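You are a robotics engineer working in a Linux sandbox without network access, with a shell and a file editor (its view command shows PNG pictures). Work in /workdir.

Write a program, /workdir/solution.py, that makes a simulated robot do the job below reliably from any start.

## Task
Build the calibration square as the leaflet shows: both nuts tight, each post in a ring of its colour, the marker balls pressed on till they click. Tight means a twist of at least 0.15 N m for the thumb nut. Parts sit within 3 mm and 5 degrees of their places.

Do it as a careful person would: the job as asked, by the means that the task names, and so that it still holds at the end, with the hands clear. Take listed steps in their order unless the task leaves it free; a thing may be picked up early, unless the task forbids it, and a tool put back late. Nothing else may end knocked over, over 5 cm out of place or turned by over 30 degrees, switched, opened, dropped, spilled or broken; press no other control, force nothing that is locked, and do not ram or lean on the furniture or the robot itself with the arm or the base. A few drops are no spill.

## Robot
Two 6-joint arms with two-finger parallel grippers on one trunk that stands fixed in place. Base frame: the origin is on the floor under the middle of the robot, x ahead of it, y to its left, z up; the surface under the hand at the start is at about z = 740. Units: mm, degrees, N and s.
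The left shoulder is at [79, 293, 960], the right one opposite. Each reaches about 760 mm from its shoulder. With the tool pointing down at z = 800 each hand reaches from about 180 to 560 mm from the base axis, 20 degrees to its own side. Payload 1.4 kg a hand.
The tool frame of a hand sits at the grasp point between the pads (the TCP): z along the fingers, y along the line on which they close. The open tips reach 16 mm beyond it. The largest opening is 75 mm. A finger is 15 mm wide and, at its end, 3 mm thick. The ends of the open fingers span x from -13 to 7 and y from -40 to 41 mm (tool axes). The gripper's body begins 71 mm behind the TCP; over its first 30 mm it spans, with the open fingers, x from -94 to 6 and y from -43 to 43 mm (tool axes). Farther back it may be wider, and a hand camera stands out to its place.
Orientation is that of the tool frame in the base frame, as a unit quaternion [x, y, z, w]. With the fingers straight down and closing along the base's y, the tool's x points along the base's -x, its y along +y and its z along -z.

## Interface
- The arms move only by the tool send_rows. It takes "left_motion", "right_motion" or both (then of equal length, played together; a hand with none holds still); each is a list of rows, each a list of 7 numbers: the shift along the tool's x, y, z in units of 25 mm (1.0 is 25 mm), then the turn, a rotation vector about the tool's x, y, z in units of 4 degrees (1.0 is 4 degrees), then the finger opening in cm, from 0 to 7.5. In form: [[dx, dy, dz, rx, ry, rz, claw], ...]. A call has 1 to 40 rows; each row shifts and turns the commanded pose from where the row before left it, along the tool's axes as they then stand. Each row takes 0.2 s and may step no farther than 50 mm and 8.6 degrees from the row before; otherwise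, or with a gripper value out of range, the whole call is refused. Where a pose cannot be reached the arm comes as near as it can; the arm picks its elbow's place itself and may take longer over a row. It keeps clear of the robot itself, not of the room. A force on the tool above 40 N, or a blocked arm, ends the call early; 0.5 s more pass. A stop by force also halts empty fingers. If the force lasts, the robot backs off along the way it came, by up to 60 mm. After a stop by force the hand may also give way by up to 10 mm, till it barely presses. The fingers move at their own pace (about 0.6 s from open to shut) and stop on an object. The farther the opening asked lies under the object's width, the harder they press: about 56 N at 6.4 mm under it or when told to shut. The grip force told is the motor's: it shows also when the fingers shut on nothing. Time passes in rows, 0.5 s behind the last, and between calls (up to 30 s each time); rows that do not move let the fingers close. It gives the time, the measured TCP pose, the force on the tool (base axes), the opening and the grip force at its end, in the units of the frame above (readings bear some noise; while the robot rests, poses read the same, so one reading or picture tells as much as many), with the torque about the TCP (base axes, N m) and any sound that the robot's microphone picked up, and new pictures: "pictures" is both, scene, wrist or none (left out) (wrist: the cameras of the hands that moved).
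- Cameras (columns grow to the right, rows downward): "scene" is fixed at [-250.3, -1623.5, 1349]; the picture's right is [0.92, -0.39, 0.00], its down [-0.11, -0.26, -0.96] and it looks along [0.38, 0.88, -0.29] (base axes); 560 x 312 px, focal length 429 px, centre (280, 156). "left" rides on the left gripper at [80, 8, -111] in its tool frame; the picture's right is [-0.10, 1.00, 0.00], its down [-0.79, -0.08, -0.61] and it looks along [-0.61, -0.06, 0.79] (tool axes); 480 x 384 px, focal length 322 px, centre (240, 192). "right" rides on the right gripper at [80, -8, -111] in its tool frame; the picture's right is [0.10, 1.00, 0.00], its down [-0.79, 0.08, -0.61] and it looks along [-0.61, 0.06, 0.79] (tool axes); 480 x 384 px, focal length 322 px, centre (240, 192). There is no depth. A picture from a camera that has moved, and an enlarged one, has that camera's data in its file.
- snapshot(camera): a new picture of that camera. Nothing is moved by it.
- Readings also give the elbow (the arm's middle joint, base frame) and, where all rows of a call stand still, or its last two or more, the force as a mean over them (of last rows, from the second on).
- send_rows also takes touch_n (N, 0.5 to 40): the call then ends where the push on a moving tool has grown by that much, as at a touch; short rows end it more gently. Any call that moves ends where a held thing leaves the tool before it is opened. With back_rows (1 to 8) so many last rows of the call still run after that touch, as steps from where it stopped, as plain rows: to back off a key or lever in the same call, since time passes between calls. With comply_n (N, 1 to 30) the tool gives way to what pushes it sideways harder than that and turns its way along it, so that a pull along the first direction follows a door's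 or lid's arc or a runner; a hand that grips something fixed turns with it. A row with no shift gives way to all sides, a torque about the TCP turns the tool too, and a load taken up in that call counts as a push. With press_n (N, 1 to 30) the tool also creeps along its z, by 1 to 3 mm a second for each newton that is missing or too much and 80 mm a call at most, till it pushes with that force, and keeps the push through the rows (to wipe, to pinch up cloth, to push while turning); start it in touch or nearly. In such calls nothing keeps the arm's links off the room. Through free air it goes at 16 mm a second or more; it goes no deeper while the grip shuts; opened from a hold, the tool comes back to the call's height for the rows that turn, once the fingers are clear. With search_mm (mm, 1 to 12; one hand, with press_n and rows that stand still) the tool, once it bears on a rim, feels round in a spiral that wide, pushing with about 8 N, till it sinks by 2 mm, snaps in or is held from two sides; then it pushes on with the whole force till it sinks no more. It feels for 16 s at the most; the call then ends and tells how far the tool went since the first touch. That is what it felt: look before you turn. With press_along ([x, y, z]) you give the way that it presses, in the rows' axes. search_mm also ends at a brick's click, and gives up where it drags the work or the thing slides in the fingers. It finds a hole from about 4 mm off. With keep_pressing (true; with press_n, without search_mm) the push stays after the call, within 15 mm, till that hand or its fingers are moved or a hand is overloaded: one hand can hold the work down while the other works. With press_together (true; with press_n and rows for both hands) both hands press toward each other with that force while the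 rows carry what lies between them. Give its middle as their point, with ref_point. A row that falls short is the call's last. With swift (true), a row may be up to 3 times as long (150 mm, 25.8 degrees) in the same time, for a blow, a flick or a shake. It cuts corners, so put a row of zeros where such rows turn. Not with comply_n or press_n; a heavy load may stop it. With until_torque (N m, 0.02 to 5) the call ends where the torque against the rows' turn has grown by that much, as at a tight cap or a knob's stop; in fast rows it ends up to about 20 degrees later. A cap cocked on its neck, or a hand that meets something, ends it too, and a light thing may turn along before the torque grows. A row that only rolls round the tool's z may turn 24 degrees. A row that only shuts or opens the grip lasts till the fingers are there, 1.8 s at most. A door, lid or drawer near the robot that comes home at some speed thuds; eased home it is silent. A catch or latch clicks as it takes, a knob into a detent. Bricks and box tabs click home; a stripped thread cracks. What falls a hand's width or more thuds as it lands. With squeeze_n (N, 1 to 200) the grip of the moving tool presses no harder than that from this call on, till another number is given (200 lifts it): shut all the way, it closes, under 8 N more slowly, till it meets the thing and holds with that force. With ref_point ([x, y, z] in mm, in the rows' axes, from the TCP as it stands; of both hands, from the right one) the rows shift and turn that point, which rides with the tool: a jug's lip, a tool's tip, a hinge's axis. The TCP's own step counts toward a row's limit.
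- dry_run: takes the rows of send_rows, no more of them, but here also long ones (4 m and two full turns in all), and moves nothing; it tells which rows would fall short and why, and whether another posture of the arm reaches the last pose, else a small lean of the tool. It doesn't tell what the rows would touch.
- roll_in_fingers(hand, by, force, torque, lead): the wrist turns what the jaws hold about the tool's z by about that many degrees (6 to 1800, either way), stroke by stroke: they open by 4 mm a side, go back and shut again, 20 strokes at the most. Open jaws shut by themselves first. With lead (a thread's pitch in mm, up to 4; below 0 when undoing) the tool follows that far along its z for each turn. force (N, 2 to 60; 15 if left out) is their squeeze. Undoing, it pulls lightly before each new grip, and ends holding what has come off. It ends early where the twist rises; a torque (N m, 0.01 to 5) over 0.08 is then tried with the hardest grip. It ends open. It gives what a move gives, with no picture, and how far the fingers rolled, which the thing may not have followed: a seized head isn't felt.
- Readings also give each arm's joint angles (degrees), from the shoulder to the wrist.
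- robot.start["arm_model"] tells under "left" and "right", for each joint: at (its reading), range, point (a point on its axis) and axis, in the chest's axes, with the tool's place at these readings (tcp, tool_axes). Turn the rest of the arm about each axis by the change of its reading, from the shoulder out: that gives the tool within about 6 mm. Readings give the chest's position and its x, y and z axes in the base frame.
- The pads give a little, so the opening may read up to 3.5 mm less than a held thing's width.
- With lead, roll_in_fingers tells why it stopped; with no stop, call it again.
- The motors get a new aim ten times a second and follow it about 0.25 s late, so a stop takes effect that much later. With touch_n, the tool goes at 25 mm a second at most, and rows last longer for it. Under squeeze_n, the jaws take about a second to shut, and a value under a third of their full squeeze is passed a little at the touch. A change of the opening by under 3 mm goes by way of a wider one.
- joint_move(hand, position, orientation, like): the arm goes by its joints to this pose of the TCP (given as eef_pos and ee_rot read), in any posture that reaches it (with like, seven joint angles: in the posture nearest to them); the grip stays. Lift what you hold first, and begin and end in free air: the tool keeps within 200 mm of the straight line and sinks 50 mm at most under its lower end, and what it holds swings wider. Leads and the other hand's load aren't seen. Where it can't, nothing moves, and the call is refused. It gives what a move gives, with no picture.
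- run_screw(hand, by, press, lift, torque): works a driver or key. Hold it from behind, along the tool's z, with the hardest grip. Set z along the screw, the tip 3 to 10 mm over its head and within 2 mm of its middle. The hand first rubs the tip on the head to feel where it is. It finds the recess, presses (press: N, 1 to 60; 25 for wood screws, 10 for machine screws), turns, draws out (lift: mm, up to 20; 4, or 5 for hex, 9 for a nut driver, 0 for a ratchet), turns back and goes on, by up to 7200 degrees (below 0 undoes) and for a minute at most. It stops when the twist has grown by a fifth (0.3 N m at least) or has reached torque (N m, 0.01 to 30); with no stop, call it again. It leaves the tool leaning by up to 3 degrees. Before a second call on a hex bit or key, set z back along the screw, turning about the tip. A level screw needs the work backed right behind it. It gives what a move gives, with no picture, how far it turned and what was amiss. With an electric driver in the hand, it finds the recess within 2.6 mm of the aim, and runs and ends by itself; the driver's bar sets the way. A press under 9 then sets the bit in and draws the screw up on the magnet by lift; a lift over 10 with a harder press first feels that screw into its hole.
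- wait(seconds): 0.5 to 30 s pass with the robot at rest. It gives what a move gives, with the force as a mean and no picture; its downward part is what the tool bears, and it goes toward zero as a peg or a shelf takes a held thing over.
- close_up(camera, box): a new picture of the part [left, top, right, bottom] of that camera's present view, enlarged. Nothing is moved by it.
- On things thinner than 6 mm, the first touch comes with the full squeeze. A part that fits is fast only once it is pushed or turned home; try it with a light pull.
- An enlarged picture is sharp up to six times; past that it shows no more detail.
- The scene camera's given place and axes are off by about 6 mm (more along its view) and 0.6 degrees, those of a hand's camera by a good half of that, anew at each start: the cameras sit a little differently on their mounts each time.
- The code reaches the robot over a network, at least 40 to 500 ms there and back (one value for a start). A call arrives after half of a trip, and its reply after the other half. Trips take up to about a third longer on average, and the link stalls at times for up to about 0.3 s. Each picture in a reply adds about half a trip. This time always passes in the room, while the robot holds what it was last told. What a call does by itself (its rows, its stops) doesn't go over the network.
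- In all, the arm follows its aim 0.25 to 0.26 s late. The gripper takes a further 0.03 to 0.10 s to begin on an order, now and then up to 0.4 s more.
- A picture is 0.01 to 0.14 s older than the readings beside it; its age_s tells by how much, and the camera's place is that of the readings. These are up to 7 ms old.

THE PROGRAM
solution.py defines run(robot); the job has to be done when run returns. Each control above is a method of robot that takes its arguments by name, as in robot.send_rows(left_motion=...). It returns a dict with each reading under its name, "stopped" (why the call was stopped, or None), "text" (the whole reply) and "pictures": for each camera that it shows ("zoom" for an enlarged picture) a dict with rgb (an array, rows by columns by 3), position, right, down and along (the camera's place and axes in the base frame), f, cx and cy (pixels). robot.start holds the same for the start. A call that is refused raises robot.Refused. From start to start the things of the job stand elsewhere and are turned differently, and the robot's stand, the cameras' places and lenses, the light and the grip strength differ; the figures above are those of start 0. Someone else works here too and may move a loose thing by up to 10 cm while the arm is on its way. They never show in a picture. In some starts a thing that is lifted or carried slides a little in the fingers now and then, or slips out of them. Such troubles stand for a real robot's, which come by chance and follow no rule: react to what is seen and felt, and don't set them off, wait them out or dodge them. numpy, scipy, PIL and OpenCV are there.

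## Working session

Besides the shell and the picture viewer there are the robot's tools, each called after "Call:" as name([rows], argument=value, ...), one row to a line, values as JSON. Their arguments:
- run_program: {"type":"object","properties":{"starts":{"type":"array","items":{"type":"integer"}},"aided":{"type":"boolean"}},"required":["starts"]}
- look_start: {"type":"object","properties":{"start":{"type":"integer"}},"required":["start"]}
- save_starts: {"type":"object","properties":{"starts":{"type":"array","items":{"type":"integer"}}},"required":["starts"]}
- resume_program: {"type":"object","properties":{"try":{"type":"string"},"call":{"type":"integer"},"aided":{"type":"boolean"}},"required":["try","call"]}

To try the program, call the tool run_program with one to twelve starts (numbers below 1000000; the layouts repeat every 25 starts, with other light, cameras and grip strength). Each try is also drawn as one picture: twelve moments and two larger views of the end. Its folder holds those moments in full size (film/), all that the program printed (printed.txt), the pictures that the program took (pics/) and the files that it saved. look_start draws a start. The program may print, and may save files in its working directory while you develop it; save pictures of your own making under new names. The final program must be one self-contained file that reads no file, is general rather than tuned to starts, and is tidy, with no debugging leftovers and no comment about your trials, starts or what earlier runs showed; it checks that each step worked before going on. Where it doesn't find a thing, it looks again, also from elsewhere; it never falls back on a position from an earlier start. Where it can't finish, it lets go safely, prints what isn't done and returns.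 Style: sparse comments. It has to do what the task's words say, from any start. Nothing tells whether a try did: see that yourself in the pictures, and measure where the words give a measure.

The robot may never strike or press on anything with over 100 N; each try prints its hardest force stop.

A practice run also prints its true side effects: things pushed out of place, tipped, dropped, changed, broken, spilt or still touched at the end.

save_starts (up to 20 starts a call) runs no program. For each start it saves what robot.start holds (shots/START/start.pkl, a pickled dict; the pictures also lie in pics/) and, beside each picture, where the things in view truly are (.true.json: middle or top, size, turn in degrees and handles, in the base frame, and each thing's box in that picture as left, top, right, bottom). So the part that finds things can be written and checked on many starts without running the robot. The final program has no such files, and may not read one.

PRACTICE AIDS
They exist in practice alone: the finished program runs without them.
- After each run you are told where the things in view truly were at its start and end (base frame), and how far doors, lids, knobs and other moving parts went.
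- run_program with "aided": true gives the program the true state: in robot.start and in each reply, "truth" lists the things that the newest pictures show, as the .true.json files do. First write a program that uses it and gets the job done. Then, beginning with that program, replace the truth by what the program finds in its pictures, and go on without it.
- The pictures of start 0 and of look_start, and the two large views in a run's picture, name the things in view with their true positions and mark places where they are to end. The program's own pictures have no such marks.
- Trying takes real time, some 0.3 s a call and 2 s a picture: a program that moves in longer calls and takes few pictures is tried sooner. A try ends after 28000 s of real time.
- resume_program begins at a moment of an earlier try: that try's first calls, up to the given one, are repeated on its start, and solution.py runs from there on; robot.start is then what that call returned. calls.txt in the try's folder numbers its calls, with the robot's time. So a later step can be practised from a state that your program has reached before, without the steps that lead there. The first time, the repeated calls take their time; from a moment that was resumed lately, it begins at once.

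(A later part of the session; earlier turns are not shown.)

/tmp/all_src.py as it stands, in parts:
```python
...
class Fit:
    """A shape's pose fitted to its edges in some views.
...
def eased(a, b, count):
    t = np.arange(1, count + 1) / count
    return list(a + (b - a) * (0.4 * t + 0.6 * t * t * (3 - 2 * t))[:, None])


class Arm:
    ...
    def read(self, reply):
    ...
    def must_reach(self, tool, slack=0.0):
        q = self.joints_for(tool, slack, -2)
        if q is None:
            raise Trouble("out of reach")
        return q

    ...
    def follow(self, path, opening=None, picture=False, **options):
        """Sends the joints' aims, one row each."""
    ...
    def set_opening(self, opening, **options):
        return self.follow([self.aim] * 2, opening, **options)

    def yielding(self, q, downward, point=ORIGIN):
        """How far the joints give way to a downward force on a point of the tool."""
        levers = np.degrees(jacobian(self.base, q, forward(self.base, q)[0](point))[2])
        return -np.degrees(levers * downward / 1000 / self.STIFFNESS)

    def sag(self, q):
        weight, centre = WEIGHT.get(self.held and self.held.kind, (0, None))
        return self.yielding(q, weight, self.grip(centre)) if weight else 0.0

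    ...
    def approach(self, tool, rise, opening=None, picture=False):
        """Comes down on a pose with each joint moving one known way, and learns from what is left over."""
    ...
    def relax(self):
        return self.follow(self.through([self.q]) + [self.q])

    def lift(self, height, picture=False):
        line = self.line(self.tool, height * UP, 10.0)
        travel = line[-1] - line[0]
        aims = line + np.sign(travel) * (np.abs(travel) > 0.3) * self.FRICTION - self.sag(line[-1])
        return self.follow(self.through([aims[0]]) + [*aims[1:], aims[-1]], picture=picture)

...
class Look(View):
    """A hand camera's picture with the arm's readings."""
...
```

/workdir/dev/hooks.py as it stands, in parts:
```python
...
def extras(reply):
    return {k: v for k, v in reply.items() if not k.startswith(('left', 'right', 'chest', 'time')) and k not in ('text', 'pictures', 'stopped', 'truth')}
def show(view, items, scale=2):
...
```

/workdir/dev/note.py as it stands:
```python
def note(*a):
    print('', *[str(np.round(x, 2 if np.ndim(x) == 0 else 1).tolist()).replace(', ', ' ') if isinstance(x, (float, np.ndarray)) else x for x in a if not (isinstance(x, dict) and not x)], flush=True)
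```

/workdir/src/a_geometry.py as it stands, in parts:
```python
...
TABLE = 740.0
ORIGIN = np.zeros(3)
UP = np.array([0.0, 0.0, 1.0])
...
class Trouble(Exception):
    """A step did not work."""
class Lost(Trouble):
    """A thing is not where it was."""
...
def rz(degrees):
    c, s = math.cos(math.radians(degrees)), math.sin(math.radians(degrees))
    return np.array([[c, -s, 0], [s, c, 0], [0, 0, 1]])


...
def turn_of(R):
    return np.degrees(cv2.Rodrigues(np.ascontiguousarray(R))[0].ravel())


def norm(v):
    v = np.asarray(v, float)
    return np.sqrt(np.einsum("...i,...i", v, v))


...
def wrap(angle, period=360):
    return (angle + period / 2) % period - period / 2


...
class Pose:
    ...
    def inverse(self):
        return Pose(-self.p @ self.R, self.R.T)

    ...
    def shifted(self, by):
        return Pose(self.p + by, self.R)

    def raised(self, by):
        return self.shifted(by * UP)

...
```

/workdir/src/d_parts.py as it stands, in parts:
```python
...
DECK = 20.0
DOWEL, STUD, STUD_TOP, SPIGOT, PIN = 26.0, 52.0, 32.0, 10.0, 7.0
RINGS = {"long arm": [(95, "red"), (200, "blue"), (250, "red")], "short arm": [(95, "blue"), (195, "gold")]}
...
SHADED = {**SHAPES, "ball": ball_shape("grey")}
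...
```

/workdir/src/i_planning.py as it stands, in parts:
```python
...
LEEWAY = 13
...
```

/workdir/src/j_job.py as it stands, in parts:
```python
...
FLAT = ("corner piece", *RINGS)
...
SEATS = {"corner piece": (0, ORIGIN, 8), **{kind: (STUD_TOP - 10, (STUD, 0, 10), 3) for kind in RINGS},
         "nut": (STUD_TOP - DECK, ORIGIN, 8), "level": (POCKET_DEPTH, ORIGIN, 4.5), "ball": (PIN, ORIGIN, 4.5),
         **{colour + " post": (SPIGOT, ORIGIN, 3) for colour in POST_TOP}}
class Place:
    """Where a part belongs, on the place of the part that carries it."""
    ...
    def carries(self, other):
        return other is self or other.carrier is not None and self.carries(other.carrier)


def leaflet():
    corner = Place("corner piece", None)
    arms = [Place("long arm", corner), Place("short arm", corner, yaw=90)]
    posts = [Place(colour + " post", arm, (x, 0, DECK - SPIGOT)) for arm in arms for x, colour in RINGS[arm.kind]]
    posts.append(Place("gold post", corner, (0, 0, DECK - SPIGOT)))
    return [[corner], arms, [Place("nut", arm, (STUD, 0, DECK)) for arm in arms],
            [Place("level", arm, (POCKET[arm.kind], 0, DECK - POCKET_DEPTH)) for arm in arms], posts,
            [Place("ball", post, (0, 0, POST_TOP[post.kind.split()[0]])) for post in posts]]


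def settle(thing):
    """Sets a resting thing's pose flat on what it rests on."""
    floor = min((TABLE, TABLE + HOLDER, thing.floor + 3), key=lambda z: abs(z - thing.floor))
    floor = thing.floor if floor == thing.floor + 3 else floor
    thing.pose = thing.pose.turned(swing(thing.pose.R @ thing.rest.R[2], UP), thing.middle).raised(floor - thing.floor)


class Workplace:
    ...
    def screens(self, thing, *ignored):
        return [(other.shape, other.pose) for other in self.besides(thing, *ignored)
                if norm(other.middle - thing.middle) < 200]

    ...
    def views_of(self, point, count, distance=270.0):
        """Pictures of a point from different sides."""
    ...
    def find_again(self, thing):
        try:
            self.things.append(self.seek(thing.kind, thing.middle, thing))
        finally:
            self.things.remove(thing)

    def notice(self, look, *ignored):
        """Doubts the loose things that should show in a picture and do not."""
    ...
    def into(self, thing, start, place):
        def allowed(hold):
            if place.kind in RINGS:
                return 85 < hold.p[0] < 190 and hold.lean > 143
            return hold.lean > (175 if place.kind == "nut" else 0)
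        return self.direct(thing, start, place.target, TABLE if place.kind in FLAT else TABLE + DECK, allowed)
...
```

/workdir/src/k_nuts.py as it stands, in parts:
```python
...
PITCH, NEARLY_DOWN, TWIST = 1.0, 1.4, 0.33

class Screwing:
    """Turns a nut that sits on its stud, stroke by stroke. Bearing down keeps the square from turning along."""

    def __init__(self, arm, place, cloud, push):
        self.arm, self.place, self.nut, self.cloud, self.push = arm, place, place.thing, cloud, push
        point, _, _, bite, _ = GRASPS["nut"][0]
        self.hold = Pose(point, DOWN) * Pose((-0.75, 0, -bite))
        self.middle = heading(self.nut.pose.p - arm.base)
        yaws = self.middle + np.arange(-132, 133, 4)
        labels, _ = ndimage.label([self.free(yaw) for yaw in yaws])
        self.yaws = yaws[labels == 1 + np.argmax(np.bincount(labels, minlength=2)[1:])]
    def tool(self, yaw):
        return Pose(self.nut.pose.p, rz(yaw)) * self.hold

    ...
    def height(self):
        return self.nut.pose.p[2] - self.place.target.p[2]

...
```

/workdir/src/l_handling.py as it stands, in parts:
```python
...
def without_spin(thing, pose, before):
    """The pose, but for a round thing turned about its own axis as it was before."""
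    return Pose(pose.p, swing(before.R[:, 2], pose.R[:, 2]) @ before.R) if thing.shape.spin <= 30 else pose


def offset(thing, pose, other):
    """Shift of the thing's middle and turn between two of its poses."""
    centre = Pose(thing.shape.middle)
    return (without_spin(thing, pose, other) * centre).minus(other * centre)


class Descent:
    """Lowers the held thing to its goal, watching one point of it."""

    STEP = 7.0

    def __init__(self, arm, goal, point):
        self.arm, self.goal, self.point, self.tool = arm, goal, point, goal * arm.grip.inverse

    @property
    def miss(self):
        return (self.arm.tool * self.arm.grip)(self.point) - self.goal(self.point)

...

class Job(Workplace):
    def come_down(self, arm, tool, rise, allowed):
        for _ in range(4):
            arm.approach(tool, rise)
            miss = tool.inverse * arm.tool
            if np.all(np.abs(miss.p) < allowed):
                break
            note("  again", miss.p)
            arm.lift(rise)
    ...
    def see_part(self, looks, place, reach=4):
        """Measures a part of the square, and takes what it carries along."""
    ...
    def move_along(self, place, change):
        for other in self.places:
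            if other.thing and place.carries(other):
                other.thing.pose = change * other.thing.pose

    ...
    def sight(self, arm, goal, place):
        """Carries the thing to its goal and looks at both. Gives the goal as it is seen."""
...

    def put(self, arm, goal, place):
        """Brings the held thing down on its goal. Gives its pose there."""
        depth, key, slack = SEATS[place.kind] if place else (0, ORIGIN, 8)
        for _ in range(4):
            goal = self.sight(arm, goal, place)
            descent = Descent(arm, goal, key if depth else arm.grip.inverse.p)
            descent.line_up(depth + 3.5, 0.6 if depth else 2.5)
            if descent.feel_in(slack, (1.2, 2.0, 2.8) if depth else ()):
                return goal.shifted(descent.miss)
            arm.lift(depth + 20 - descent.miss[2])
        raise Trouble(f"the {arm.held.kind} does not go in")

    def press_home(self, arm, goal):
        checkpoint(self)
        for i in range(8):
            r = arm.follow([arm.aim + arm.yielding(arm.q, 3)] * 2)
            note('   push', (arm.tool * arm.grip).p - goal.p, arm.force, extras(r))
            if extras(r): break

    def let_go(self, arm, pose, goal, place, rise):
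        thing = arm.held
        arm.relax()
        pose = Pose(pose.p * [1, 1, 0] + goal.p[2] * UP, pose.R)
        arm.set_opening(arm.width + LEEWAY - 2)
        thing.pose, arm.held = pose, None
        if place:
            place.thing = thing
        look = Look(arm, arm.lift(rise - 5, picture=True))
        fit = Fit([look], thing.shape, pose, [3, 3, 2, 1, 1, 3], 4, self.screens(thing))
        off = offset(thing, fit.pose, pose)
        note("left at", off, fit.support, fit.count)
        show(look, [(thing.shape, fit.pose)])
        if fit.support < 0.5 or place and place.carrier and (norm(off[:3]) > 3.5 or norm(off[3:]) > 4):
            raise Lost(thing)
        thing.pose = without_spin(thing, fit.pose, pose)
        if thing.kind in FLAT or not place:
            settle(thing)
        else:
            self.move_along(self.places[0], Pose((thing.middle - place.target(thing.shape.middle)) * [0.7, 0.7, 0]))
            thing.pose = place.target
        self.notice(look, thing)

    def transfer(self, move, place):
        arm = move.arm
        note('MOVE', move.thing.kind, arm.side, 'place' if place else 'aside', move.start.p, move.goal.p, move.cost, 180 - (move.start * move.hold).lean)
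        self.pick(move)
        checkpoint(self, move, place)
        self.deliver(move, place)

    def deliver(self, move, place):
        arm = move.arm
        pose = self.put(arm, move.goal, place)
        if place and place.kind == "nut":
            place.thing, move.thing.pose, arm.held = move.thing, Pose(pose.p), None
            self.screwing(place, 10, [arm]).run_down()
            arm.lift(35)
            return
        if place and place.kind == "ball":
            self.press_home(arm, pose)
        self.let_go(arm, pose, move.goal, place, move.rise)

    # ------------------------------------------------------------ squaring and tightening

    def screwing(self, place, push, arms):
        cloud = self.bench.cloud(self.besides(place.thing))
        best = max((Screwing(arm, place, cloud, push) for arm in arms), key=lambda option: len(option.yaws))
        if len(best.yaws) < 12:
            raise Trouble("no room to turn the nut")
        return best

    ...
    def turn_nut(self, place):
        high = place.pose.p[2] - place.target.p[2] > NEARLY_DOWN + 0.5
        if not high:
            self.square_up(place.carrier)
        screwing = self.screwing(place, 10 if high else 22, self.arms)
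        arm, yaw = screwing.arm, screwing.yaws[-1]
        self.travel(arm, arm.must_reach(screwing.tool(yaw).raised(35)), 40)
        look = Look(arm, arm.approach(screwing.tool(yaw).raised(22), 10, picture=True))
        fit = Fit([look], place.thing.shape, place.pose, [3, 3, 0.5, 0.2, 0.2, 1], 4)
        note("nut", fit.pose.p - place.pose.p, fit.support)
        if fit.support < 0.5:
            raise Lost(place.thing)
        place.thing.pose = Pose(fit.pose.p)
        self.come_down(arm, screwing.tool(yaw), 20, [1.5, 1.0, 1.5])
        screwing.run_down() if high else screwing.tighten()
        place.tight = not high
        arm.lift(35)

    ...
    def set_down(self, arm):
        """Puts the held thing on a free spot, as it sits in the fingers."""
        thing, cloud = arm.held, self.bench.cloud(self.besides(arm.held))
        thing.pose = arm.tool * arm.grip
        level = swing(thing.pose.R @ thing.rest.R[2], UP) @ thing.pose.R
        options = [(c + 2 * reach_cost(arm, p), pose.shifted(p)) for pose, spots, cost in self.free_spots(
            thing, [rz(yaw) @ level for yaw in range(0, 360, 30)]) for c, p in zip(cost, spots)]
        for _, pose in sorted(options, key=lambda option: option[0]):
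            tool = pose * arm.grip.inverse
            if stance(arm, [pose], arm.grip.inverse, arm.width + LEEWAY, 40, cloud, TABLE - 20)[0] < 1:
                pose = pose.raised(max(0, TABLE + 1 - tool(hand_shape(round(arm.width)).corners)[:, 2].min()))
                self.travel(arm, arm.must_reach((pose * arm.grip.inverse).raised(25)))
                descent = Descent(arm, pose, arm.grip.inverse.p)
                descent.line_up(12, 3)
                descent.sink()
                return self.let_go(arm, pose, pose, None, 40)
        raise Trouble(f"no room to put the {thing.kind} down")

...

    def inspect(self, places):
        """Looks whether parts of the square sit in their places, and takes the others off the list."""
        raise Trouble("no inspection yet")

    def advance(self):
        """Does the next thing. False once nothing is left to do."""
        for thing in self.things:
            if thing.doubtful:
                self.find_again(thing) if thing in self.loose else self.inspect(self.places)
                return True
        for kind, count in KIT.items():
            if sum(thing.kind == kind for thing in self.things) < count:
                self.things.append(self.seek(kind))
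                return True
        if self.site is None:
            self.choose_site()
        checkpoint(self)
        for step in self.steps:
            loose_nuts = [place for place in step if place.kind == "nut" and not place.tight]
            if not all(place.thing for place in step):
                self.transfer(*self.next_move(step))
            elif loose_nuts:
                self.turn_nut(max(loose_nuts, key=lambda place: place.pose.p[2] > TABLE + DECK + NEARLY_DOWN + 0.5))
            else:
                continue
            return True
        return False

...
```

```bash
cd /workdir; cat src/g_finding.py src/h_bench.py
```

```text
# ---------------------------------------------------------------- finding things

WOOD, HOLDER = -0.3, 7.5
KIT = {"corner piece": 1, "long arm": 1, "short arm": 1, "nut": 2, "level": 2,
       "red post": 2, "blue post": 2, "gold post": 2, "ball": 6}


def ring_samples(x, colour):
    return [((x + 7.8 * c, 7.8 * s, DECK), colour.replace("gold", "gilt")) for c, s, _ in ring_points(4)]


# For each kind: the colour and place of a patch that gives it away, the patch's area, and points of known colour.
SIGNS = {
    "corner piece": ("gilt", (0, 0, DECK), 270, ring_samples(0, "gold") + [
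        (p, "steel") for a in (38, 65) for b in (-10, 10) for p in ((a, b, 10), (b, a, 10))]),
    **{kind: ("blue", (x, 0, DECK), 270, [s for ring in RINGS[kind] for s in ring_samples(*ring)] + [
        ((x, 0, DECK), "dark") for x in (39, 64, 115, 178)]) for kind, x in (("long arm", 200), ("short arm", 95))},
    "level": ("green", (0, 0, 9), 950, [((x, y, 10), "green") for x in (-19, -14, 14, 19) for y in (-5, 5)]),
    "nut": ("gold", (0, 0, 9.5), 600, [(p * 9 + 12 * UP, "gold") for p in ring_points(8)]),
    "ball": ("pale", (0, 0, 17.5), 340, [(p * 6 + 17.5 * UP, "pale") for p in ring_points(8)] + [(3 * UP, "dark")]),
    **{colour + " post": (colour, (0, 0, (SPIGOT + top) / 2), 130 + 6 * (top - SPIGOT),
                          [((0, 0, z), colour) for z in np.linspace(SPIGOT + 3, top - 3, 6)])
       for colour, top in POST_TOP.items()}}


class Thing:
    def __init__(self, kind, pose):
        self.kind, self.shape, self.pose = kind, SHAPES[kind], pose
        self.sightings, self.doubtful = [], False

    @property
    def rest(self):
        return max(RESTS[self.kind], key=lambda rest: rest.R[2, 2] * self.pose.R[2, 2] + norm(rest.R[2, :2])
                   * norm(self.pose.R[2, :2]) if self.shape.spin <= 30 else rest.R[2] @ self.pose.R[2])

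    @property
    def floor(self):
        """The height of what it rests on."""
        return self.middle[2] - self.rest(self.shape.middle)[2]

    @property
    def middle(self):
        return self.pose(self.shape.middle)


class Look(View):
    """A hand camera's picture with the arm's readings."""

    def __init__(self, arm, reply):
        super().__init__(reply["pictures"][arm.side], None, arm.white)
        self.arm, self.q, self.slack, self.width = arm, arm.q, arm.slack, arm.width
        self.error = np.zeros(6)
        self.refresh()

    def camera_for(self, errors):
        return self.arm.tool_at(self.q, self.slack, errors) * self.arm.eye(errors)

    def refresh(self):
        self.camera = self.camera_for(self.arm.errors).nudged(self.error)
        self.tool = self.camera * self.arm.eye().inverse
        self.screens = [(hand_shape(round(self.width)), self.tool)]

    def patches(self, colour):
        """Middles and areas (pixels) of the patches of a colour."""
        soft = cv2.GaussianBlur(self.image, (0, 0), 0.8)
        match = likeness(soft, colour) > 0.45
        if colour == "pale":
            match &= tint(soft) > 0.08
            depth = cv2.distanceTransform(match.astype(np.uint8), cv2.DIST_L2, 5)
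            rows, columns = np.nonzero((depth > 3.5) & (depth == ndimage.maximum_filter(depth, 13)))
            return [(np.array([c, r]), np.pi * depth[r, c] ** 2) for r, c in zip(rows, columns)]
        _, _, stats, middles = cv2.connectedComponentsWithStats(match.astype(np.uint8))
        return [(middle, area) for middle, area in zip(middles[1:], stats[1:, 4]) if area > 15]

    def guesses(self, kind):
        """For each patch that may belong to this kind, the likely resting poses."""
        colour, anchor, usual, samples = SIGNS[kind]
        shape, colours = SHAPES[kind], np.array([c for _, c in samples])
        for pixel, area in self.patches(colour):
            poses = []
            for rest in RESTS[kind]:
                height = rest(anchor)[2]
                at = self.on_plane(pixel, TABLE + height)
                if shape.spin == 0 and np.median(tint(self.sample(self.project(
                        at - (height - 8) * UP + 16 * ring_points(12))))) < WOOD:
                    at = self.on_plane(pixel, TABLE + height + HOLDER)
                if not (on_bench(at) and 0.3 < area * (self.camera.local(at)[2] / self.f) ** 2 / usual < 2.4):
                    continue
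                yaws = np.arange(0, 360, 2.0) if shape.spin > 30 or 10 < rest.lean < 170 else [0]
                points = rest([p for p, _ in samples]) - rest(anchor)
                rgb = self.sample(self.project(at + np.array([points @ rz(yaw).T for yaw in yaws])))
                score = sum(likeness(rgb[:, colours == c], c).sum(1) for c in set(colours)) / len(points)
                best = np.argmax(ndimage.gaussian_filter1d(score, 3, mode="wrap"))
                if score[best] > 0.6:
                    ends = (0, 180) if "post" in kind and rest.lean > 10 else (0,)
                    poses += [Pose(at, rz(yaws[best] + end)) * Pose(-rest(anchor)) * rest for end in ends]
            yield poses


def on_bench(p):
    return 150 < p[0] < 780 and -700 < p[1] < 560


def measure(looks, kind, pose, reach, others=(), loose=1.0):
    """The fit of a resting thing near a pose, or None if it isn't there."""
    shape = SHAPES[kind]
    spread = [2 * reach, 2 * reach, loose * (4 if shape.spin == 0 else 1.5), 0.7 * loose, 0.7 * loose,
              15 if shape.spin <= 30 else 1.5 * reach]
    fit = Fit(looks, shape, pose, spread, reach, others)
    return fit if fit.support > 0.6 and fit.count >= 30 and fit.shown > 0.4 else None


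def calibrate(arms, things, rounds=3):
    """Fits the arms' errors and the things' poses to all sightings."""
    count = len(Arm.USUAL)
    size = count * len(arms) + 6 * len(things)
    looks = {}
    for i, thing in enumerate(things):
        for look, relative, information in thing.sightings:
            looks.setdefault(look, []).append((i, relative, information))
    for _ in range(rounds):
        H, g, solved = np.zeros((size, size)), np.zeros(size), []
        for k, arm in enumerate(arms):
            own = k * count + np.arange(count)
            H[own, own], g[own] = Arm.SPREAD ** -2, (Arm.USUAL - arm.errors) / Arm.SPREAD ** 2
        for i, thing in enumerate(things):
            own, off = count * len(arms) + 6 * i + np.arange(6), thing.floor - TABLE
            lean = np.degrees(cross(UP, thing.pose.R @ thing.rest.R[2]))
            stiff = 1 / np.square([100, 100, 5 if thing.shape.spin == 0 else 0.1, 0.05, 0.05, 50])
            H[own, own], g[own] = stiff, -stiff * [0, 0, off, lean[0], lean[1], 0]
        for look, sightings in looks.items():
            arm, camera = look.arm, look.camera_for(look.arm.errors)
            free = arms.index(arm) * count + np.arange(count) if arm in arms else np.arange(0)
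            slope = np.reshape([look.camera_for(arm.errors + e).minus(camera) / 0.01
                                for e in 0.01 * np.eye(len(free))], (-1, 6)).T
            both, A, b = np.kron(np.eye(2), camera.R), np.zeros((size + 6, size + 6)), np.zeros(size + 6)
            for i, relative, information in sightings:
                seen, known = camera * relative, things[i].pose * Pose(things[i].shape.middle)
                miss = seen.minus(known)
                if things[i].shape.spin <= 30:
                    miss[3:] = np.degrees(cross(known.R[:, 2], seen.R[:, 2]))
                lever = np.eye(6)
                lever[:3, 3:] = np.radians(cross(np.eye(3), seen.p - camera.p)).T
                weight, left = both @ information @ both.T, miss + lever @ look.error
                weight = weight / (1 + left @ weight @ left / 25) ** 0.75
                used = np.r_[free, count * len(arms) + 6 * i + np.arange(6), size + np.arange(6)]
                J = np.hstack([lever @ slope, -np.eye(6), lever])
                A[np.ix_(used, used)] += J.T @ weight @ J
                b[used] -= J.T @ weight @ miss
            own = np.linalg.inv(A[size:, size:] + np.diag(np.repeat([0.25, 0.07], 3) ** -2.0))
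            H += A[:size, :size] - A[:size, size:] @ own @ A[size:, :size]
            g += b[:size] - A[:size, size:] @ own @ b[size:]
            solved.append((look, own @ b[size:], own @ A[size:, :size]))
        step = np.linalg.solve(H, g)
        for k, arm in enumerate(arms):
            arm.errors = arm.errors + step[k * count:(k + 1) * count]
        for thing, move in zip(things, step[count * len(arms):].reshape(-1, 6)):
            centre = Pose(thing.shape.middle)
            thing.pose = (thing.pose * centre).nudged(move) * centre.inverse
        for look, alone, coupled in solved:
            look.error = alone - coupled @ step


def add_sighting(thing, look, fit):
    both = np.kron(np.eye(2), look.camera.R)
    relative = look.camera.inverse * fit.pose * Pose(thing.shape.middle)
    thing.sightings.append((look, relative, both.T @ fit.information @ both))


def spot(look, things, reach, kinds=KIT, fresh=True):
    """Finds things in a picture, and adds them or their sightings to the list."""
    look.refresh()
    for kind in kinds:
        shape, known, seen = SHAPES[kind], [thing for thing in things if thing.kind == kind], []
        starts = [[t.pose] for t in known if look.sees(t.middle[None])[0]]
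        for poses in starts + (list(look.guesses(kind)) if fresh else []):
            if not poses or any(norm(look.project(poses[0](shape.middle)) - pixel) < 12 for pixel in seen):
                continue
            best = None
            for pose in poses:
                fit = measure([look], kind, pose, reach, loose=reach / 2)
                if fit and (best is None or fit.support > best.support + 0.03):
                    best = fit
                if best and best.support > 0.9 and best.pose.lean < 10:
                    break
            if best:
                found = Thing(kind, best.pose)
                seen.append(look.project(found.middle))
                ray = unit(found.middle - look.camera.p)
                gaps = [norm(cross(t.middle - found.middle, ray)) + 0.3 * norm(t.middle - found.middle)
                        + 0.5 * angle_between(t.pose.R[:, 2], found.pose.R[:, 2]) for t in known]
                if not gaps or min(gaps) > 4 * reach:
                    known.append(found)
                    things.append(found)
                    gaps.append(0)
                thing = known[np.argmin(gaps)]
                if not (thing.sightings and thing.sightings[-1][0] is look):
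                    add_sighting(thing, look, best)


def overlap(a, b):
    return min(solid.distance(a.pose.local(b.middle)) for solid in a.shape.solids) < 5


def weed(things, spare=0):
    """Keeps the most often seen things of each kind."""
    kept = []
    for thing in sorted(things, key=lambda t: -len(t.sightings) * (1.5 - t.pose.lean / 180 + (t.shape.spin == 360))):
        if (thing.sightings and -4 < thing.floor - TABLE < 24 and not any(overlap(k, thing) for k in kept)
                and sum(k.kind == thing.kind for k in kept) < KIT[thing.kind] + spare):
            kept.append(thing)
    return kept


def balance(looks):
    """Takes each camera's white from the middle of the bench."""
    points = np.array(list(itertools.product(range(320, 560, 8), range(-440, 300, 8), [TABLE])))
    for arm in {look.arm for look in looks}:
        own = [look for look in looks if look.arm is arm]
        rgb = np.vstack([look.sample(look.project(points))[look.sees(points, grow=8)] for look in own])
        ratio = np.median(rgb[np.abs(tint(rgb) - np.median(tint(rgb))) < 0.05], 0)
        arm.white = arm.white * ratio
        for look in own:
            look.image /= ratio


def find_things(arms, looks):
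    """Finds the parts in the pictures, and the arms' errors along with them."""
    things = []
    for i, look in enumerate(looks):
        spot(look, things, 7 if sum(other.arm is look.arm for other in looks[:i]) < 5 else 5)
        calibrate(arms, things, 2)
        things = weed(things, 3)
    return recount(looks, things, arms)


def recount(looks, things, arms=(), kinds=KIT):
    """Seeks things in all pictures, then keeps those that several pictures agree on."""
    for spare in (8, 0):
        for thing in things:
            thing.sightings = []
        for look in looks:
            spot(look, things, 3, kinds, fresh=spare > 0)
        calibrate(arms, things)
        things = weed(things, spare)
    return things


# ---------------------------------------------------------------- the bench

CELL = 5.0
GROUND = np.stack(np.meshgrid(np.arange(140, 900, CELL), np.arange(-780, 640, CELL), [TABLE], indexing="ij"), -1)[:, :, 0]
ROBOT_BODY = np.array([(155, y, z) for y in range(-420, 421, 12) for z in range(755, 876, 20)] + [
    (60 + 60 * x, y0 + 60 * y, z) for x, y, _ in ring_points(24) for y0 in (-300, 300) for z in range(880, 1021, 20)])


@functools.lru_cache(maxsize=None)
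def surface(kind):
    points = []
    for solid in SHAPES[kind].solids:
        low, high = solid.corners.min(0), solid.corners.max(0)
        grid = np.array(list(itertools.product(*[np.linspace(a, b, int((b - a) / 7) + 2) for a, b in zip(low, high)])))
        points += [solid.corners, grid[np.abs(solid.distance(grid) + 1.5) < 1.6]]
    return np.vstack(points)


def disc(radius):
    return cv2.getStructuringElement(cv2.MORPH_ELLIPSE, (2 * round(radius / CELL) + 1,) * 2).astype(bool)


def hull_of_largest(mask):
    labels, count = ndimage.label(mask)
    if not count:
        return mask
    cells = np.argwhere(labels == 1 + np.argmax(np.bincount(labels.ravel())[1:]))[:, ::-1].astype(np.int32)
    return cv2.fillConvexPoly(np.zeros(mask.shape, np.uint8), cv2.convexHull(cells), 1) > 0


def ground_picture(looks):
    """The bench from above: the middle colour of all views."""
    layers = []
    for look in looks:
        look.refresh()
        points = GROUND.reshape(-1, 3)
        seen = (unit(look.camera.p - points)[:, 2] > 0.42) & look.inside(look.project(points))
        seen[seen] = look.sees(points[seen], grow=4)
        rgb = cv2.blur(look.sample(look.project(GROUND)), (2, 2))
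        layers.append(np.where(seen.reshape(GROUND.shape[:2])[..., None], np.dstack([tint(rgb), rgb[..., 1]]), np.inf))
    layers = np.sort(layers, 0)
    count = np.isfinite(layers).sum(0, keepdims=True)
    return np.take_along_axis(layers, np.maximum(count - 1, 0) // 2, 0)[0].transpose(2, 0, 1)


def board_points(blob):
    """A sign that leans back from the blob's near edge."""
    columns = np.flatnonzero(blob.any(0))
    x, y = GROUND[blob.argmax(0)[columns], columns, :2].T
    half = len(y) // 2
    slope = np.clip(np.median((x[-half:] - x[:half]) / (y[-half:] - y[:half])), -0.5, 0.5)
    start = np.median(x - slope * y)
    foot = y[np.abs(x - start - slope * y) < 20]
    lean = rz(-np.degrees(np.arctan(slope))) @ ry(29) @ UP
    return [np.array([start + slope * y - 4, y, TABLE]) + t * lean
            for y in np.arange(foot.min() - 10, foot.max() + 16, 10) for t in range(0, 400, 10)]


class Bench:
    """Where the bench is bare, and what stands on it besides the parts."""

    def __init__(self, looks, things):
        shade, light = ground_picture(looks)
        bare = (np.abs(shade) < 0.06) & (light > 0.5)
        self.top = hull_of_largest(ndimage.binary_opening(bare, disc(10)))
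        parts = self.covered(things, 22)
        wood = hull_of_largest(ndimage.binary_opening(self.top & (shade < WOOD), disc(15)))
        other = self.top & ~bare & ~parts & ~wood & np.isfinite(shade)
        pale = other & (shade > 0.06) & (shade < 0.25) & (light > 0.8)
        pale = ndimage.binary_opening(ndimage.binary_closing(pale, disc(10)), disc(10))
        bulky = ndimage.binary_opening(other & (light < 0.65) & ~ndimage.binary_dilation(pale, disc(15)), disc(20))
        points = [ROBOT_BODY, GROUND[wood] + 18 * UP] + [GROUND[bulky][::3] + z * UP for z in (25, 50, 75)]
        labels, count = ndimage.label(pale)
        points += [board_points(labels == i) for i in range(1, count + 1)
                   if (labels == i).any(0).sum() * CELL > 60 and (labels == i).sum() > 100]
        self.points = np.vstack(points)
        free = self.top & np.isfinite(shade) & ~wood & ~bulky & ~ndimage.binary_opening(other, np.ones((2, 2)))
        self.room = ndimage.distance_transform_edt(np.pad(free, 1))[1:-1, 1:-1] * CELL

    @staticmethod
    def cells(points):
        index = np.round((np.asarray(points)[..., :2] - GROUND[0, 0, :2]) / CELL).astype(int)
        return tuple(np.moveaxis(np.clip(index, 0, np.array(GROUND.shape[:2]) - 1), -1, 0))

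    def covered(self, things, margin):
        mask = np.zeros(GROUND.shape[:2], bool)
        for thing in things:
            mask[self.cells(thing.pose(surface(thing.kind)))] = True
        return ndimage.binary_dilation(mask, disc(margin))

    def room_among(self, things):
        """For each cell, how far the nearest thing or edge is."""
        return np.minimum(self.room, ndimage.distance_transform_edt(~self.covered(things, 5)) * CELL + 2)

    def cloud(self, things):
        return np.vstack([self.points] + [thing.pose(surface(thing.kind)) for thing in things])
```

```bash
cd /workdir; cat src/c_vision.py; sed -n 1,133p src/a_geometry.py | grep -n "def \|^class \|^[A-Z]" | tr '\n' ';' | cut -c1-2500; echo; sed -n '/^class Shape/,$p' src/b_shapes.py
```

```text
# ---------------------------------------------------------------- pictures

COLOURS = ["any", "red", "blue", "gold", "gilt", "green", "pale", "grey", "dark", "steel", "hole"]


def ramp(x, low, high):
    return np.clip((x - low) / (high - low), 0, 1)


def tint(rgb):
    return np.log((rgb[..., 2] + 0.03) / (rgb[..., 0] + 0.03))


def likeness(rgb, colour):
    """How well colours, given relative to the table's, match a class (0 to 1)."""
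    r, g, b = (rgb[..., i] + 0.03 for i in range(3))
    warm, cool = np.log(r / g), np.log(b / g)
    if colour == "red":
        return ramp(warm, 0.35, 0.65) * ramp(cool, -0.55, -0.35)
    if colour == "blue":
        return ramp(cool, 0.3, 0.55) * ramp(-warm, 0.05, 0.2)
    if colour in ("gold", "gilt"):
        yellow = ramp(-cool, 0.42, 0.62) if colour == "gold" else ramp(warm - cool, 0.1, 0.24) * ramp(-cool, 0.03, 0.1)
        return yellow * ramp(warm, -0.02, 0.05) * ramp(-warm, -0.7, -0.55)
    if colour == "green":
        return ramp(-cool, 0.25, 0.5) * ramp(-warm, 0.05, 0.18)
    grey = ramp(-np.abs(warm), -0.3, -0.18) * ramp(-np.abs(cool - 0.08), -0.4, -0.25)
    if colour == "pale":
        return grey * ramp(g, 0.45, 0.62)
    if colour == "grey":
        return grey * ramp(g, 0.16, 0.24)
    if colour == "dark":
        return ramp(-rgb.max(-1), -0.62, -0.48) * ramp(-np.abs(warm), -0.55, -0.35) * ramp(-cool, -0.55, -0.4)
    if colour == "hole":
        return ramp(-rgb.max(-1), -0.5, -0.3)
    if colour == "steel":
        return grey * ramp(cool - warm, 0.05, 0.14) * ramp(g, 0.15, 0.25)
    return np.ones_like(g)


def table_colour(rgb):
    pixels = rgb.reshape(-1, 3)[::7].astype(float) + 1
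    warm, cool = np.log(pixels[:, 0] / pixels[:, 1]), np.log(pixels[:, 2] / pixels[:, 1])
    pixels = pixels[(np.abs(warm) < 0.25) & (cool < 0.05) & (cool > -0.35) & (pixels[:, 1] > 70)]
    return np.median(pixels, 0)


class View:
    """A picture, its camera's pose, and the bodies (shape, pose) that may hide things in it."""

    def __init__(self, picture, camera, white, screens=()):
        self.image = picture["rgb"].astype(np.float32) / np.float32(white)
        self.f, self.centre = picture["f"], np.array([picture["cx"], picture["cy"]]) - 0.5
        self.size = np.array(self.image.shape[1::-1])
        self.camera, self.screens = camera, list(screens)

    def project(self, points):
        d = self.camera.local(points)
        return d[..., :2] / np.maximum(d[..., 2:], 1) * self.f + self.centre

    def rays(self, pixels):
        d = (np.asarray(pixels, float) - self.centre) / self.f
        return np.concatenate([d, np.ones(d.shape[:-1] + (1,))], -1) @ self.camera.R.T

    def on_plane(self, pixels, z):
        rays = self.rays(pixels)
        return self.camera.p + rays * ((z - self.camera.p[2]) / np.minimum(rays[..., 2], -1e-3))[..., None]

    def inside(self, pixels, margin=2):
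        return ((pixels > margin) & (pixels < self.size - 1 - margin)).all(-1)

    def sees(self, points, others=(), grow=1.0):
        seen = self.inside(self.project(points))
        for shape, pose in [*self.screens, *others]:
            eye = pose.local(self.camera.p)
            seen &= shape.entry(eye, pose.local(points) - eye, grow) > 1
        return seen

    def sample(self, pixels):
        grid = pixels.reshape(len(pixels), -1, 2).astype(np.float32)
        values = cv2.remap(self.image, grid, None, cv2.INTER_LINEAR, borderMode=cv2.BORDER_REPLICATE)
        return values.reshape(pixels.shape[:-1] + (3,))

    def find_edges(self, shape, pose, reach, others=()):
        """Seeks the shape's edges within reach (mm). Gives their points, pixels, normals and strengths."""
        points, tangents, out, inner, outer, keep = shape.edges(pose.local(self.camera.p))
        index = np.flatnonzero(keep)
        index = index[self.sees(pose(points[index]), others)]
        world = pose(points[index])
        pixels = self.project(world)
        if not len(index):
            return index, points[index], pixels, pixels, np.zeros(0)
        along = unit(self.project(world + 0.1 * tangents[index] @ pose.R.T) - pixels)
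        normal = along @ [[0, 1], [-1, 0]]
        outward = self.project(world + 0.1 * out[index] @ pose.R.T) - pixels
        normal *= np.sign((normal * outward).sum(1))[:, None]
        span = max(reach * self.f / np.median(self.camera.local(world)[:, 2]), 2.5)
        step = max(0.75, span / 30)
        half = int(span / step) + 4
        offsets = np.arange(-half, half + 1) * step
        line = pixels[:, None] + offsets[:, None] * normal[:, None]
        profile = np.mean([self.sample(line + k * along[:, None]) for k in (-1, 0, 1)], 0)
        slope = norm(profile[:, 4:-2] - profile[:, 2:-4])
        before, after = profile[:, :-6], profile[:, 6:]
        score = slope / (slope + 0.12) * self.inside(line[:, 3:-3], 1)
        for a, b in set(zip(inner[index], outer[index])):
            rows = (inner[index] == a) & (outer[index] == b)
            match = np.maximum(likeness(before[rows], COLOURS[a]), likeness(profile[rows, 1:-5], COLOURS[a]))
            if b:
                match *= np.maximum(likeness(after[rows], COLOURS[b]), likeness(profile[rows, 5:-1], COLOURS[b]))
            if COLOURS[a] in ("dark", "hole"):
                match *= after[rows].max(-1) > before[rows].max(-1)
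            elif COLOURS[a] not in ("pale", "grey", "steel"):
                match *= 1 - 0.9 * likeness(after[rows], COLOURS[a])
            score[rows] *= match
        score[:, 1:-1] *= (slope[:, 1:-1] >= slope[:, :-2]) & (slope[:, 1:-1] > slope[:, 2:])
        best = 1 + np.argmax((score / (1 + (offsets[3:-3] / span) ** 2))[:, 1:-1], 1)
        rows = np.arange(len(best))
        a, b, c = slope[rows, best - 1], slope[rows, best], slope[rows, best + 1]
        shift = offsets[best + 3] + step * np.clip((a - c) / np.minimum(2 * (a - 2 * b + c), -1e-6), -1, 1)
        return index, points[index], pixels + shift[:, None] * normal, normal, ramp(score[rows, best], 0.1, 0.55)


class Fit:
    """A shape's pose fitted to its edges in some views.

    spread: prior deviations, mm and degrees, of a shift along and a turn about the axes of frame.
    """

    def __init__(self, views, shape, pose, spread, reach=6.0, others=(), frame=np.eye(3), prior=None):
        centre = Pose(shape.middle)
        prior, at = (prior or pose) * centre, pose * centre
        both = np.kron(np.eye(2), frame)
        stiffness = both @ np.diag(1 / np.square(np.array(spread, float))) @ both.T
        self.support, self.count, self.information = 0.0, 0, np.zeros((6, 6))
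        for reach in [r for r in (reach, reach * 0.6, reach * 0.35) if r > 1.2] + [1.2, 0.6]:
            found = [(view, *view.find_edges(shape, at * centre.inverse, reach, others)[1:]) for view in views]
            found = [f for f in found if len(f[1])]
            if not found or np.concatenate([f[4] > 0.2 for f in found]).mean() < 0.35:
                self.support, self.count = 0.0, 0
                break
            for scale in (0.5, 0.3, 0.2, 0.12):
                self.information, pull, good = np.zeros((6, 6)), np.zeros(6), []
                for view, points, pixels, normal, strength in found:
                    world = at(points - shape.middle)
                    depth = np.maximum(view.camera.local(world)[:, 2], 10)
                    seen = view.project(world)
                    miss = ((pixels - seen) * normal).sum(1)
                    slant = -((seen - view.centre) * normal).sum(1) / view.f
                    push = np.c_[normal, slant] @ view.camera.R.T * (view.f / depth)[:, None]
                    J = np.c_[push, np.radians(cross(world - at.p, push))]
                    per_mm = view.f / depth
                    width = np.maximum(scale * reach * per_mm, 0.5)
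                    weight = strength / (1 + (miss / width) ** 2) ** (2 if scale < 0.25 else 1)
                    weight /= np.maximum(0.7 * width, np.hypot(0.8, 0.15 * per_mm)) ** 2
                    J_weighted = J * weight[:, None]
                    # Blur makes a thing look a little larger or smaller, so its size counts for less.
                    swell = J_weighted.sum(0) / (weight.sum() + 8)
                    self.information += J.T @ J_weighted - np.outer(swell, J_weighted.sum(0))
                    pull += J_weighted.T @ miss - swell * (weight @ miss)
                    good.append((strength > 0.2) & (np.abs(miss) < np.maximum(0.4 * per_mm, 1.0)))
                at = at.nudged(np.linalg.solve(self.information + stiffness, pull - stiffness @ at.minus(prior)))
                self.support, self.count = np.concatenate(good).mean(), int(np.concatenate(good).sum())
        self.pose = at * centre.inverse
        self.shown = len(np.concatenate(good)) / sum(shape.edges(self.pose.local(view.camera.p))[5].sum()
                                                     for view in views) if self.count else 0.0
        self.spread = np.sqrt(np.diag(np.linalg.inv(self.information + stiffness)))
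12:TABLE = 740.0;13:ORIGIN = np.zeros(3);14:UP = np.array([0.0, 0.0, 1.0]);15:DOWN = np.diag([-1.0, 1.0, -1.0]);18:class Trouble(Exception):;22:class Lost(Trouble):;25:    def __init__(self, thing):;30:class Stopped(Trouble):;36:def rx(degrees):;41:def ry(degrees):;46:def rz(degrees):;51:def rotation(vector):;55:def turn_of(R):;59:def norm(v):;64:def cross(a, b):;68:def unit(v):;73:def wrap(angle, period=360):;77:def angle_between(a, b):;81:def heading(v):;85:def swing(a, b):;90:class Pose:;91:    def __init__(self, p=(0, 0, 0), R=None):;96:    def flat(x, y, yaw=0.0, z=TABLE):;99:    def __mul__(self, other):;102:    def __call__(self, points):;105:    def local(self, points):;109:    def inverse(self):;113:    def yaw(self):;117:    def lean(self):;120:    def shifted(self, by):;123:    def raised(self, by):;126:    def turned(self, R, about):;129:    def nudged(self, step):;132:    def minus(self, other):;

class Shape:
    def __init__(self, solids, marks=(), spin=360):
        self.solids, self.marks, self.spin = solids, list(marks), spin
        self.corners = np.vstack([s.corners for s in solids])
        self.middle = (self.corners.min(0) + self.corners.max(0)) / 2

    def entry(self, eye, rays, grow=0.0):
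        return np.min([s.entry(eye, rays, grow) for s in self.solids], 0)

    def edges(self, eye):
        """Rows of point, tangent, outward direction, colour inside, colour outside and visibility."""
        rows = []
        for item in [item for item in self.solids + self.marks if item.colour]:
            points, tangents, out, keep = item.outline(eye)
            if isinstance(item, Solid):
                for other in self.solids:
                    if other is not item and other.colour == item.colour:
                        keep = keep & np.isinf(other.entry(eye, points + 0.8 * out - eye, 0.3))
            around = getattr(item, "around", "any")
            rows.append((points, tangents, out, np.full(len(keep), COLOURS.index(item.colour)),
                         np.full(len(keep), COLOURS.index(around)), keep))
        points, tangents, out, inside, outside, keep = [np.concatenate(column) for column in zip(*rows)]
        keep &= self.entry(eye, points - eye, -0.15) > 1 - 1.0 / norm(points - eye)
        return points, tangents, out, inside, outside, keep
```

```bash
cd /workdir; cp -r src bak/src_1400; python - <<'E'
import re
p='src/l_handling.py'; s=open(p).read()
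a=s.index("    STEP = 7.0"); b=s.index("class Job(Workplace):")
s=s[:a]+'''    STEP = 6.5

    def __init__(self, arm, goal, point):
        self.arm, self.goal, self.point, self.tool = arm, goal, point, goal * arm.grip.inverse

    @property
    def miss(self):
        return (self.arm.tool * self.arm.grip)(self.point) - self.goal(self.point)

    def joints(self, miss):
        return self.arm.must_reach(self.tool.shifted(miss), 1)

    def line_up(self, height, allowed):
        for trial in range(7):
            self.arm.approach(self.tool.raised(height), 12)
            if norm(self.miss[:2]) < allowed + 0.08 * trial and self.miss[2] > height - 2.5:
                break
        note("  hover", trial, self.miss - height * UP)
        self.lead = self.arm.aim - self.joints(self.miss * [0.5, 0.5, 1])

    def sink(self):
        """Goes down in short steps, so that the push stays light. Ends where the thing stops."""
        while True:
            height = self.miss[2]
            outward = self.goal.R[:, 0] * (self.arm.held.kind in RINGS and height < 20)
            aims = eased(self.arm.aim, self.joints((height - self.STEP) * UP + 0.8 * outward) + self.lead, 3)
            self.arm.follow(aims + aims[-1:])
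            print(" %.1f,%.1f,%.1f" % tuple(self.miss), end="")
            if not -8 < self.miss[2] < height - 3:
                return

    def push(self, force):
        arm = self.arm
        aim = arm.q + arm.yielding(arm.q, force, arm.grip(self.point)) - arm.sag(arm.q)
        reply = arm.follow(eased(arm.aim, aim, 3) + [aim])
        note(" pushed", force, self.miss, arm.force, extras(reply))
        return reply

    def feel_in(self, slack):
        self.sink()
        for _ in range(2):
            height = self.miss[2]
            if height > slack:
                self.push(5 if self.arm.held.kind in RINGS else 8)
                if self.miss[2] < height - 1.5:
                    self.sink()
        note("  sunk", turn_of(self.arm.tool.R @ self.tool.R.T), self.arm.force, extras(self.arm.reply))
        return self.miss[2] <= slack and (slack > 7 or norm(self.miss[:2]) < 4)


'''+s[b:]
a=s.index("    def put(self"); b=s.index("    def transfer(")
s=s[:a]+'''    def put(self, arm, goal, place):
        """Brings the held thing down on its goal, trying a little beside it if it does not go in."""
        depth, key, slack = SEATS[place.kind] if place else (0, ORIGIN, 8)
        for trial in range(9):
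            goal = self.sight(arm, goal, place)
            beside = rz(137 * trial)[:, 0] * np.clip(0.3 * (trial - 1), 0, 1.2)
            descent = Descent(arm, goal.shifted(beside), key if depth else arm.grip.inverse.p)
            descent.line_up(depth + 3.5, 0.5 if depth else 2.5)
            if descent.feel_in(slack):
                return descent
            arm.lift(depth + 20 - descent.miss[2])
        raise Trouble(f"the {arm.held.kind} does not go in")

    def press_home(self, descent):
        for force in range(6, 34, 3):
            if extras(descent.push(force)): break

    def let_go(self, descent, place, rise):
        arm, thing = descent.arm, descent.arm.held
        arm.relax()
        pose = descent.goal.shifted(descent.miss * [1, 1, 0])
        arm.set_opening(arm.width + LEEWAY - 2)
        thing.pose, arm.held = pose, None
        if place:
            place.thing = thing
        look = Look(arm, arm.lift(rise - 5, picture=True))
        fit = Fit([look], thing.shape, pose, [3, 3, 2, 1, 1, 3], 4, self.screens(thing))
        off = offset(thing, fit.pose, pose)
        note("left at", off, fit.support, fit.count, extras(arm.reply))
        show(look, [(thing.shape, fit.pose)])
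        if fit.support < 0.5 or place and place.carrier and (norm(off[:3]) > 3.5 or norm(off[3:]) > 4):
            raise Lost(thing)
        thing.pose = without_spin(thing, fit.pose, pose)
        if thing.kind in FLAT or not place:
            settle(thing)
        else:
            self.move_along(self.places[0], Pose((thing.middle - place.target(thing.shape.middle)) * [0.7, 0.7, 0]))
            thing.pose = place.target
        self.notice(look, thing)

'''+s[b:]
a=s.index("    def deliver("); b=s.index("    # ------------------------------------------------------------ squaring")
s=s[:a]+'''    def deliver(self, move, place):
        descent = self.put(move.arm, move.goal, place)
        if place and place.kind == "ball":
            self.press_home(descent)
        elif place and place.kind not in (*FLAT, "nut"):
            descent.push(8)
        self.let_go(descent, place, move.rise)

'''+s[b:]
s=s.replace("        high = place.pose.p[2] - place.target.p[2] > NEARLY_DOWN + 0.5\n","        high = nut_height(place) > NEARLY_DOWN + 0.5\n")
s=s.replace("return self.let_go(arm, pose, pose, None, 40)","return self.let_go(descent, None, 40)")
s=s.replace("self.turn_nut(max(loose_nuts, key=lambda place: place.pose.p[2] > TABLE + DECK + NEARLY_DOWN + 0.5))","self.turn_nut(max(loose_nuts, key=nut_height))")
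a=s.index("    def inspect("); b=s.index("    def advance(")
s=s[:a]+'''    def take_off(self, place):
        """Counts a part, and all that it carries, as loose again."""
        note("take off", place.kind)
        for other in self.places:
            if other.thing and place.carries(other):
                other.thing.doubtful, other.thing, other.tight = True, None, False

    def locate(self, looks, place):
        """Measures a flat part of the square, even if it has been pushed."""
        for reach in (4, 10, 22):
            with contextlib.suppress(Lost):
                return self.see_part(looks, place, reach) or True
        return False

    def sits(self, looks, place):
        """Whether a part is in its place. A part that is seen beside it gets that pose."""
        thing = place.thing
        target = place.target * Pose(R=rz(180 * (thing.kind == "level" and place.target.R[:, 0] @ thing.pose.R[:, 0] < 0)))
        if thing.kind in RINGS:
            off = place.pose(SEATS[thing.kind][1]) - target(SEATS[thing.kind][1])
            target = place.pose if norm(off) < 2.5 and abs(wrap(place.pose.yaw - target.yaw)) < 4 else target
        elif thing.kind == "nut":
            target = Pose(target.p * [1, 1, 0] + thing.pose.p[2] * UP)
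        fit = Fit(looks, SHADED[thing.kind], target, [2, 2, 3, 3, 3, 3], 5, self.screens(thing))
        off = offset(thing, fit.pose, target)
        note("sits", thing.kind, off, fit.support, fit.count)
        thing.pose, thing.doubtful = without_spin(thing, fit.pose, target), fit.support < 0.5
        if thing.doubtful or norm(off[:3]) > 2.5 or norm(off[3:]) > (2 if thing.kind in RINGS else 5):
            return False
        thing.pose = target.raised(off[2] * (thing.kind == "nut"))
        return True

    def inspect(self, places):
        """Looks whether parts of the square sit in their places, and takes the others off the list."""
        points = []
        for place in places:
            point = place.pose((STUD, 0, DECK)) if place.kind in RINGS else place.thing.middle
            if all(norm(point - other) > 75 for other in points):
                points.append(point)
        looks = [look for point in points for look in self.views_of(point, 3 if len(places) == 1 else 2, 220)]
        for place in self.places[:3]:
            if place.thing and any(place.carries(other) for other in places):
                if self.locate(looks, place):
                    place.thing.doubtful = False
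                else:
                    self.take_off(place)
        for place in places:
            if place.thing and place.carrier and not self.sits(looks, place):
                thing, unseen = place.thing, place.thing.doubtful
                self.take_off(place)
                thing.doubtful = unseen
        for look in looks: show(look, [(p.thing.shape, p.pose) for p in self.places if p.thing])

'''+s[b:]
s=s.replace("                self.find_again(thing) if thing in self.loose else self.inspect(self.places)\n","                places = [place for place in self.places if place.thing is thing]\n                self.inspect(places) if places else self.find_again(thing)\n")
s=s.replace('''            return True
        return False

    def build''','''            return True
        self.inspect(self.places)
        return not all(place.thing for place in self.places)

    def build''')
open(p,'w').write(s)
p='src/k_nuts.py'; s=open(p).read()
s=s.replace('''

class Screwing:''','''

def nut_height(place):
    return place.pose.p[2] - TABLE - DECK


class Screwing:''')
s=s.replace("        return self.nut.pose.p[2] - self.place.target.p[2]","        return nut_height(self.place)")
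open(p,'w').write(s)
p='src/j_job.py'; s=open(p).read()
s=s.replace('"nut": (STUD_TOP - DECK, ORIGIN, 8)','"nut": (STUD_TOP - THREAD, ORIGIN, 2.5)').replace('Place("nut", arm, (STUD, 0, DECK))','Place("nut", arm, (STUD, 0, THREAD))')
s=s.replace('''return hold.lean > (175 if place.kind == "nut" else 0)''','''return hold.lean > (150 if place.kind == "nut" else 0)''')
open(p,'w').write(s)
p='src/d_parts.py'; s=open(p).read()
s=s.replace("DOWEL, STUD, STUD_TOP, SPIGOT, PIN = 26.0, 52.0, 32.0, 10.0, 7.0","DOWEL, STUD, STUD_TOP, THREAD, SPIGOT, PIN = 26.0, 52.0, 32.0, 25.5, 10.0, 7.0")
open(p,'w').write(s)
E
sed -n 1,12p src/a_geometry.py; grep -n '"nut"' src/j_job.py src/i_planning.py; cat dev/build.py
```

```text
"""Builds the calibration square: corner piece, arms, thumb nuts, levels, posts and marker balls."""
import functools
import itertools
import math

import cv2
import numpy as np
from scipy import ndimage
from scipy.spatial import ConvexHull
from scipy.spatial.transform import Rotation

TABLE = 740.0
src/j_job.py:18:         "nut": (STUD_TOP - THREAD, ORIGIN, 2.5), "level": (POCKET_DEPTH, ORIGIN, 4.5), "ball": (PIN, ORIGIN, 4.5),
src/j_job.py:46:    return [[corner], arms, [Place("nut", arm, (STUD, 0, THREAD)) for arm in arms],
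src/j_job.py:195:            return hold.lean > (150 if place.kind == "nut" else 0)
src/j_job.py:216:                [carry_cost(self.arms, spots, place.target(shape.middle), kind == "nut") for place in places], 0)
src/j_job.py:270:                cost += np.mean([carry_cost(self.arms, source, points, place.kind == "nut") for source in sources], 0)
src/j_job.py:271:            cost += (2.5 if place.kind == "nut" else 0.4) * ramp(-points[:, 0], -305, -225)
src/i_planning.py:11:    "nut": [((0, 0, 11), 0, 25.5, 10, 0.0)],
import sys;sys.path.insert(0,'/workdir/dev')
import glob
src=''.join(open(f).read() for f in sorted(glob.glob('/workdir/src/*.py')))
for t in sys.argv[1:]: src+='\n\n'+open(f'/workdir/dev/{t}.py').read()
open('/workdir/solution.py','w').write(src)
print(len(src.splitlines()),'lines')

import symtable, builtins
def walk(t):
    yield t
    for c in t.get_children(): yield from walk(c)
top = symtable.symtable(src, 'solution.py', 'exec')
known = {s.get_name() for s in top.get_symbols() if s.is_assigned() or s.is_imported() or s.is_namespace()} | set(dir(builtins))
bad = {(t.get_name(), s.get_name()) for t in walk(top) for s in t.get_symbols() if s.is_global() and s.is_referenced() and s.get_name() not in known}
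if bad: print('UNDEFINED', bad)
```

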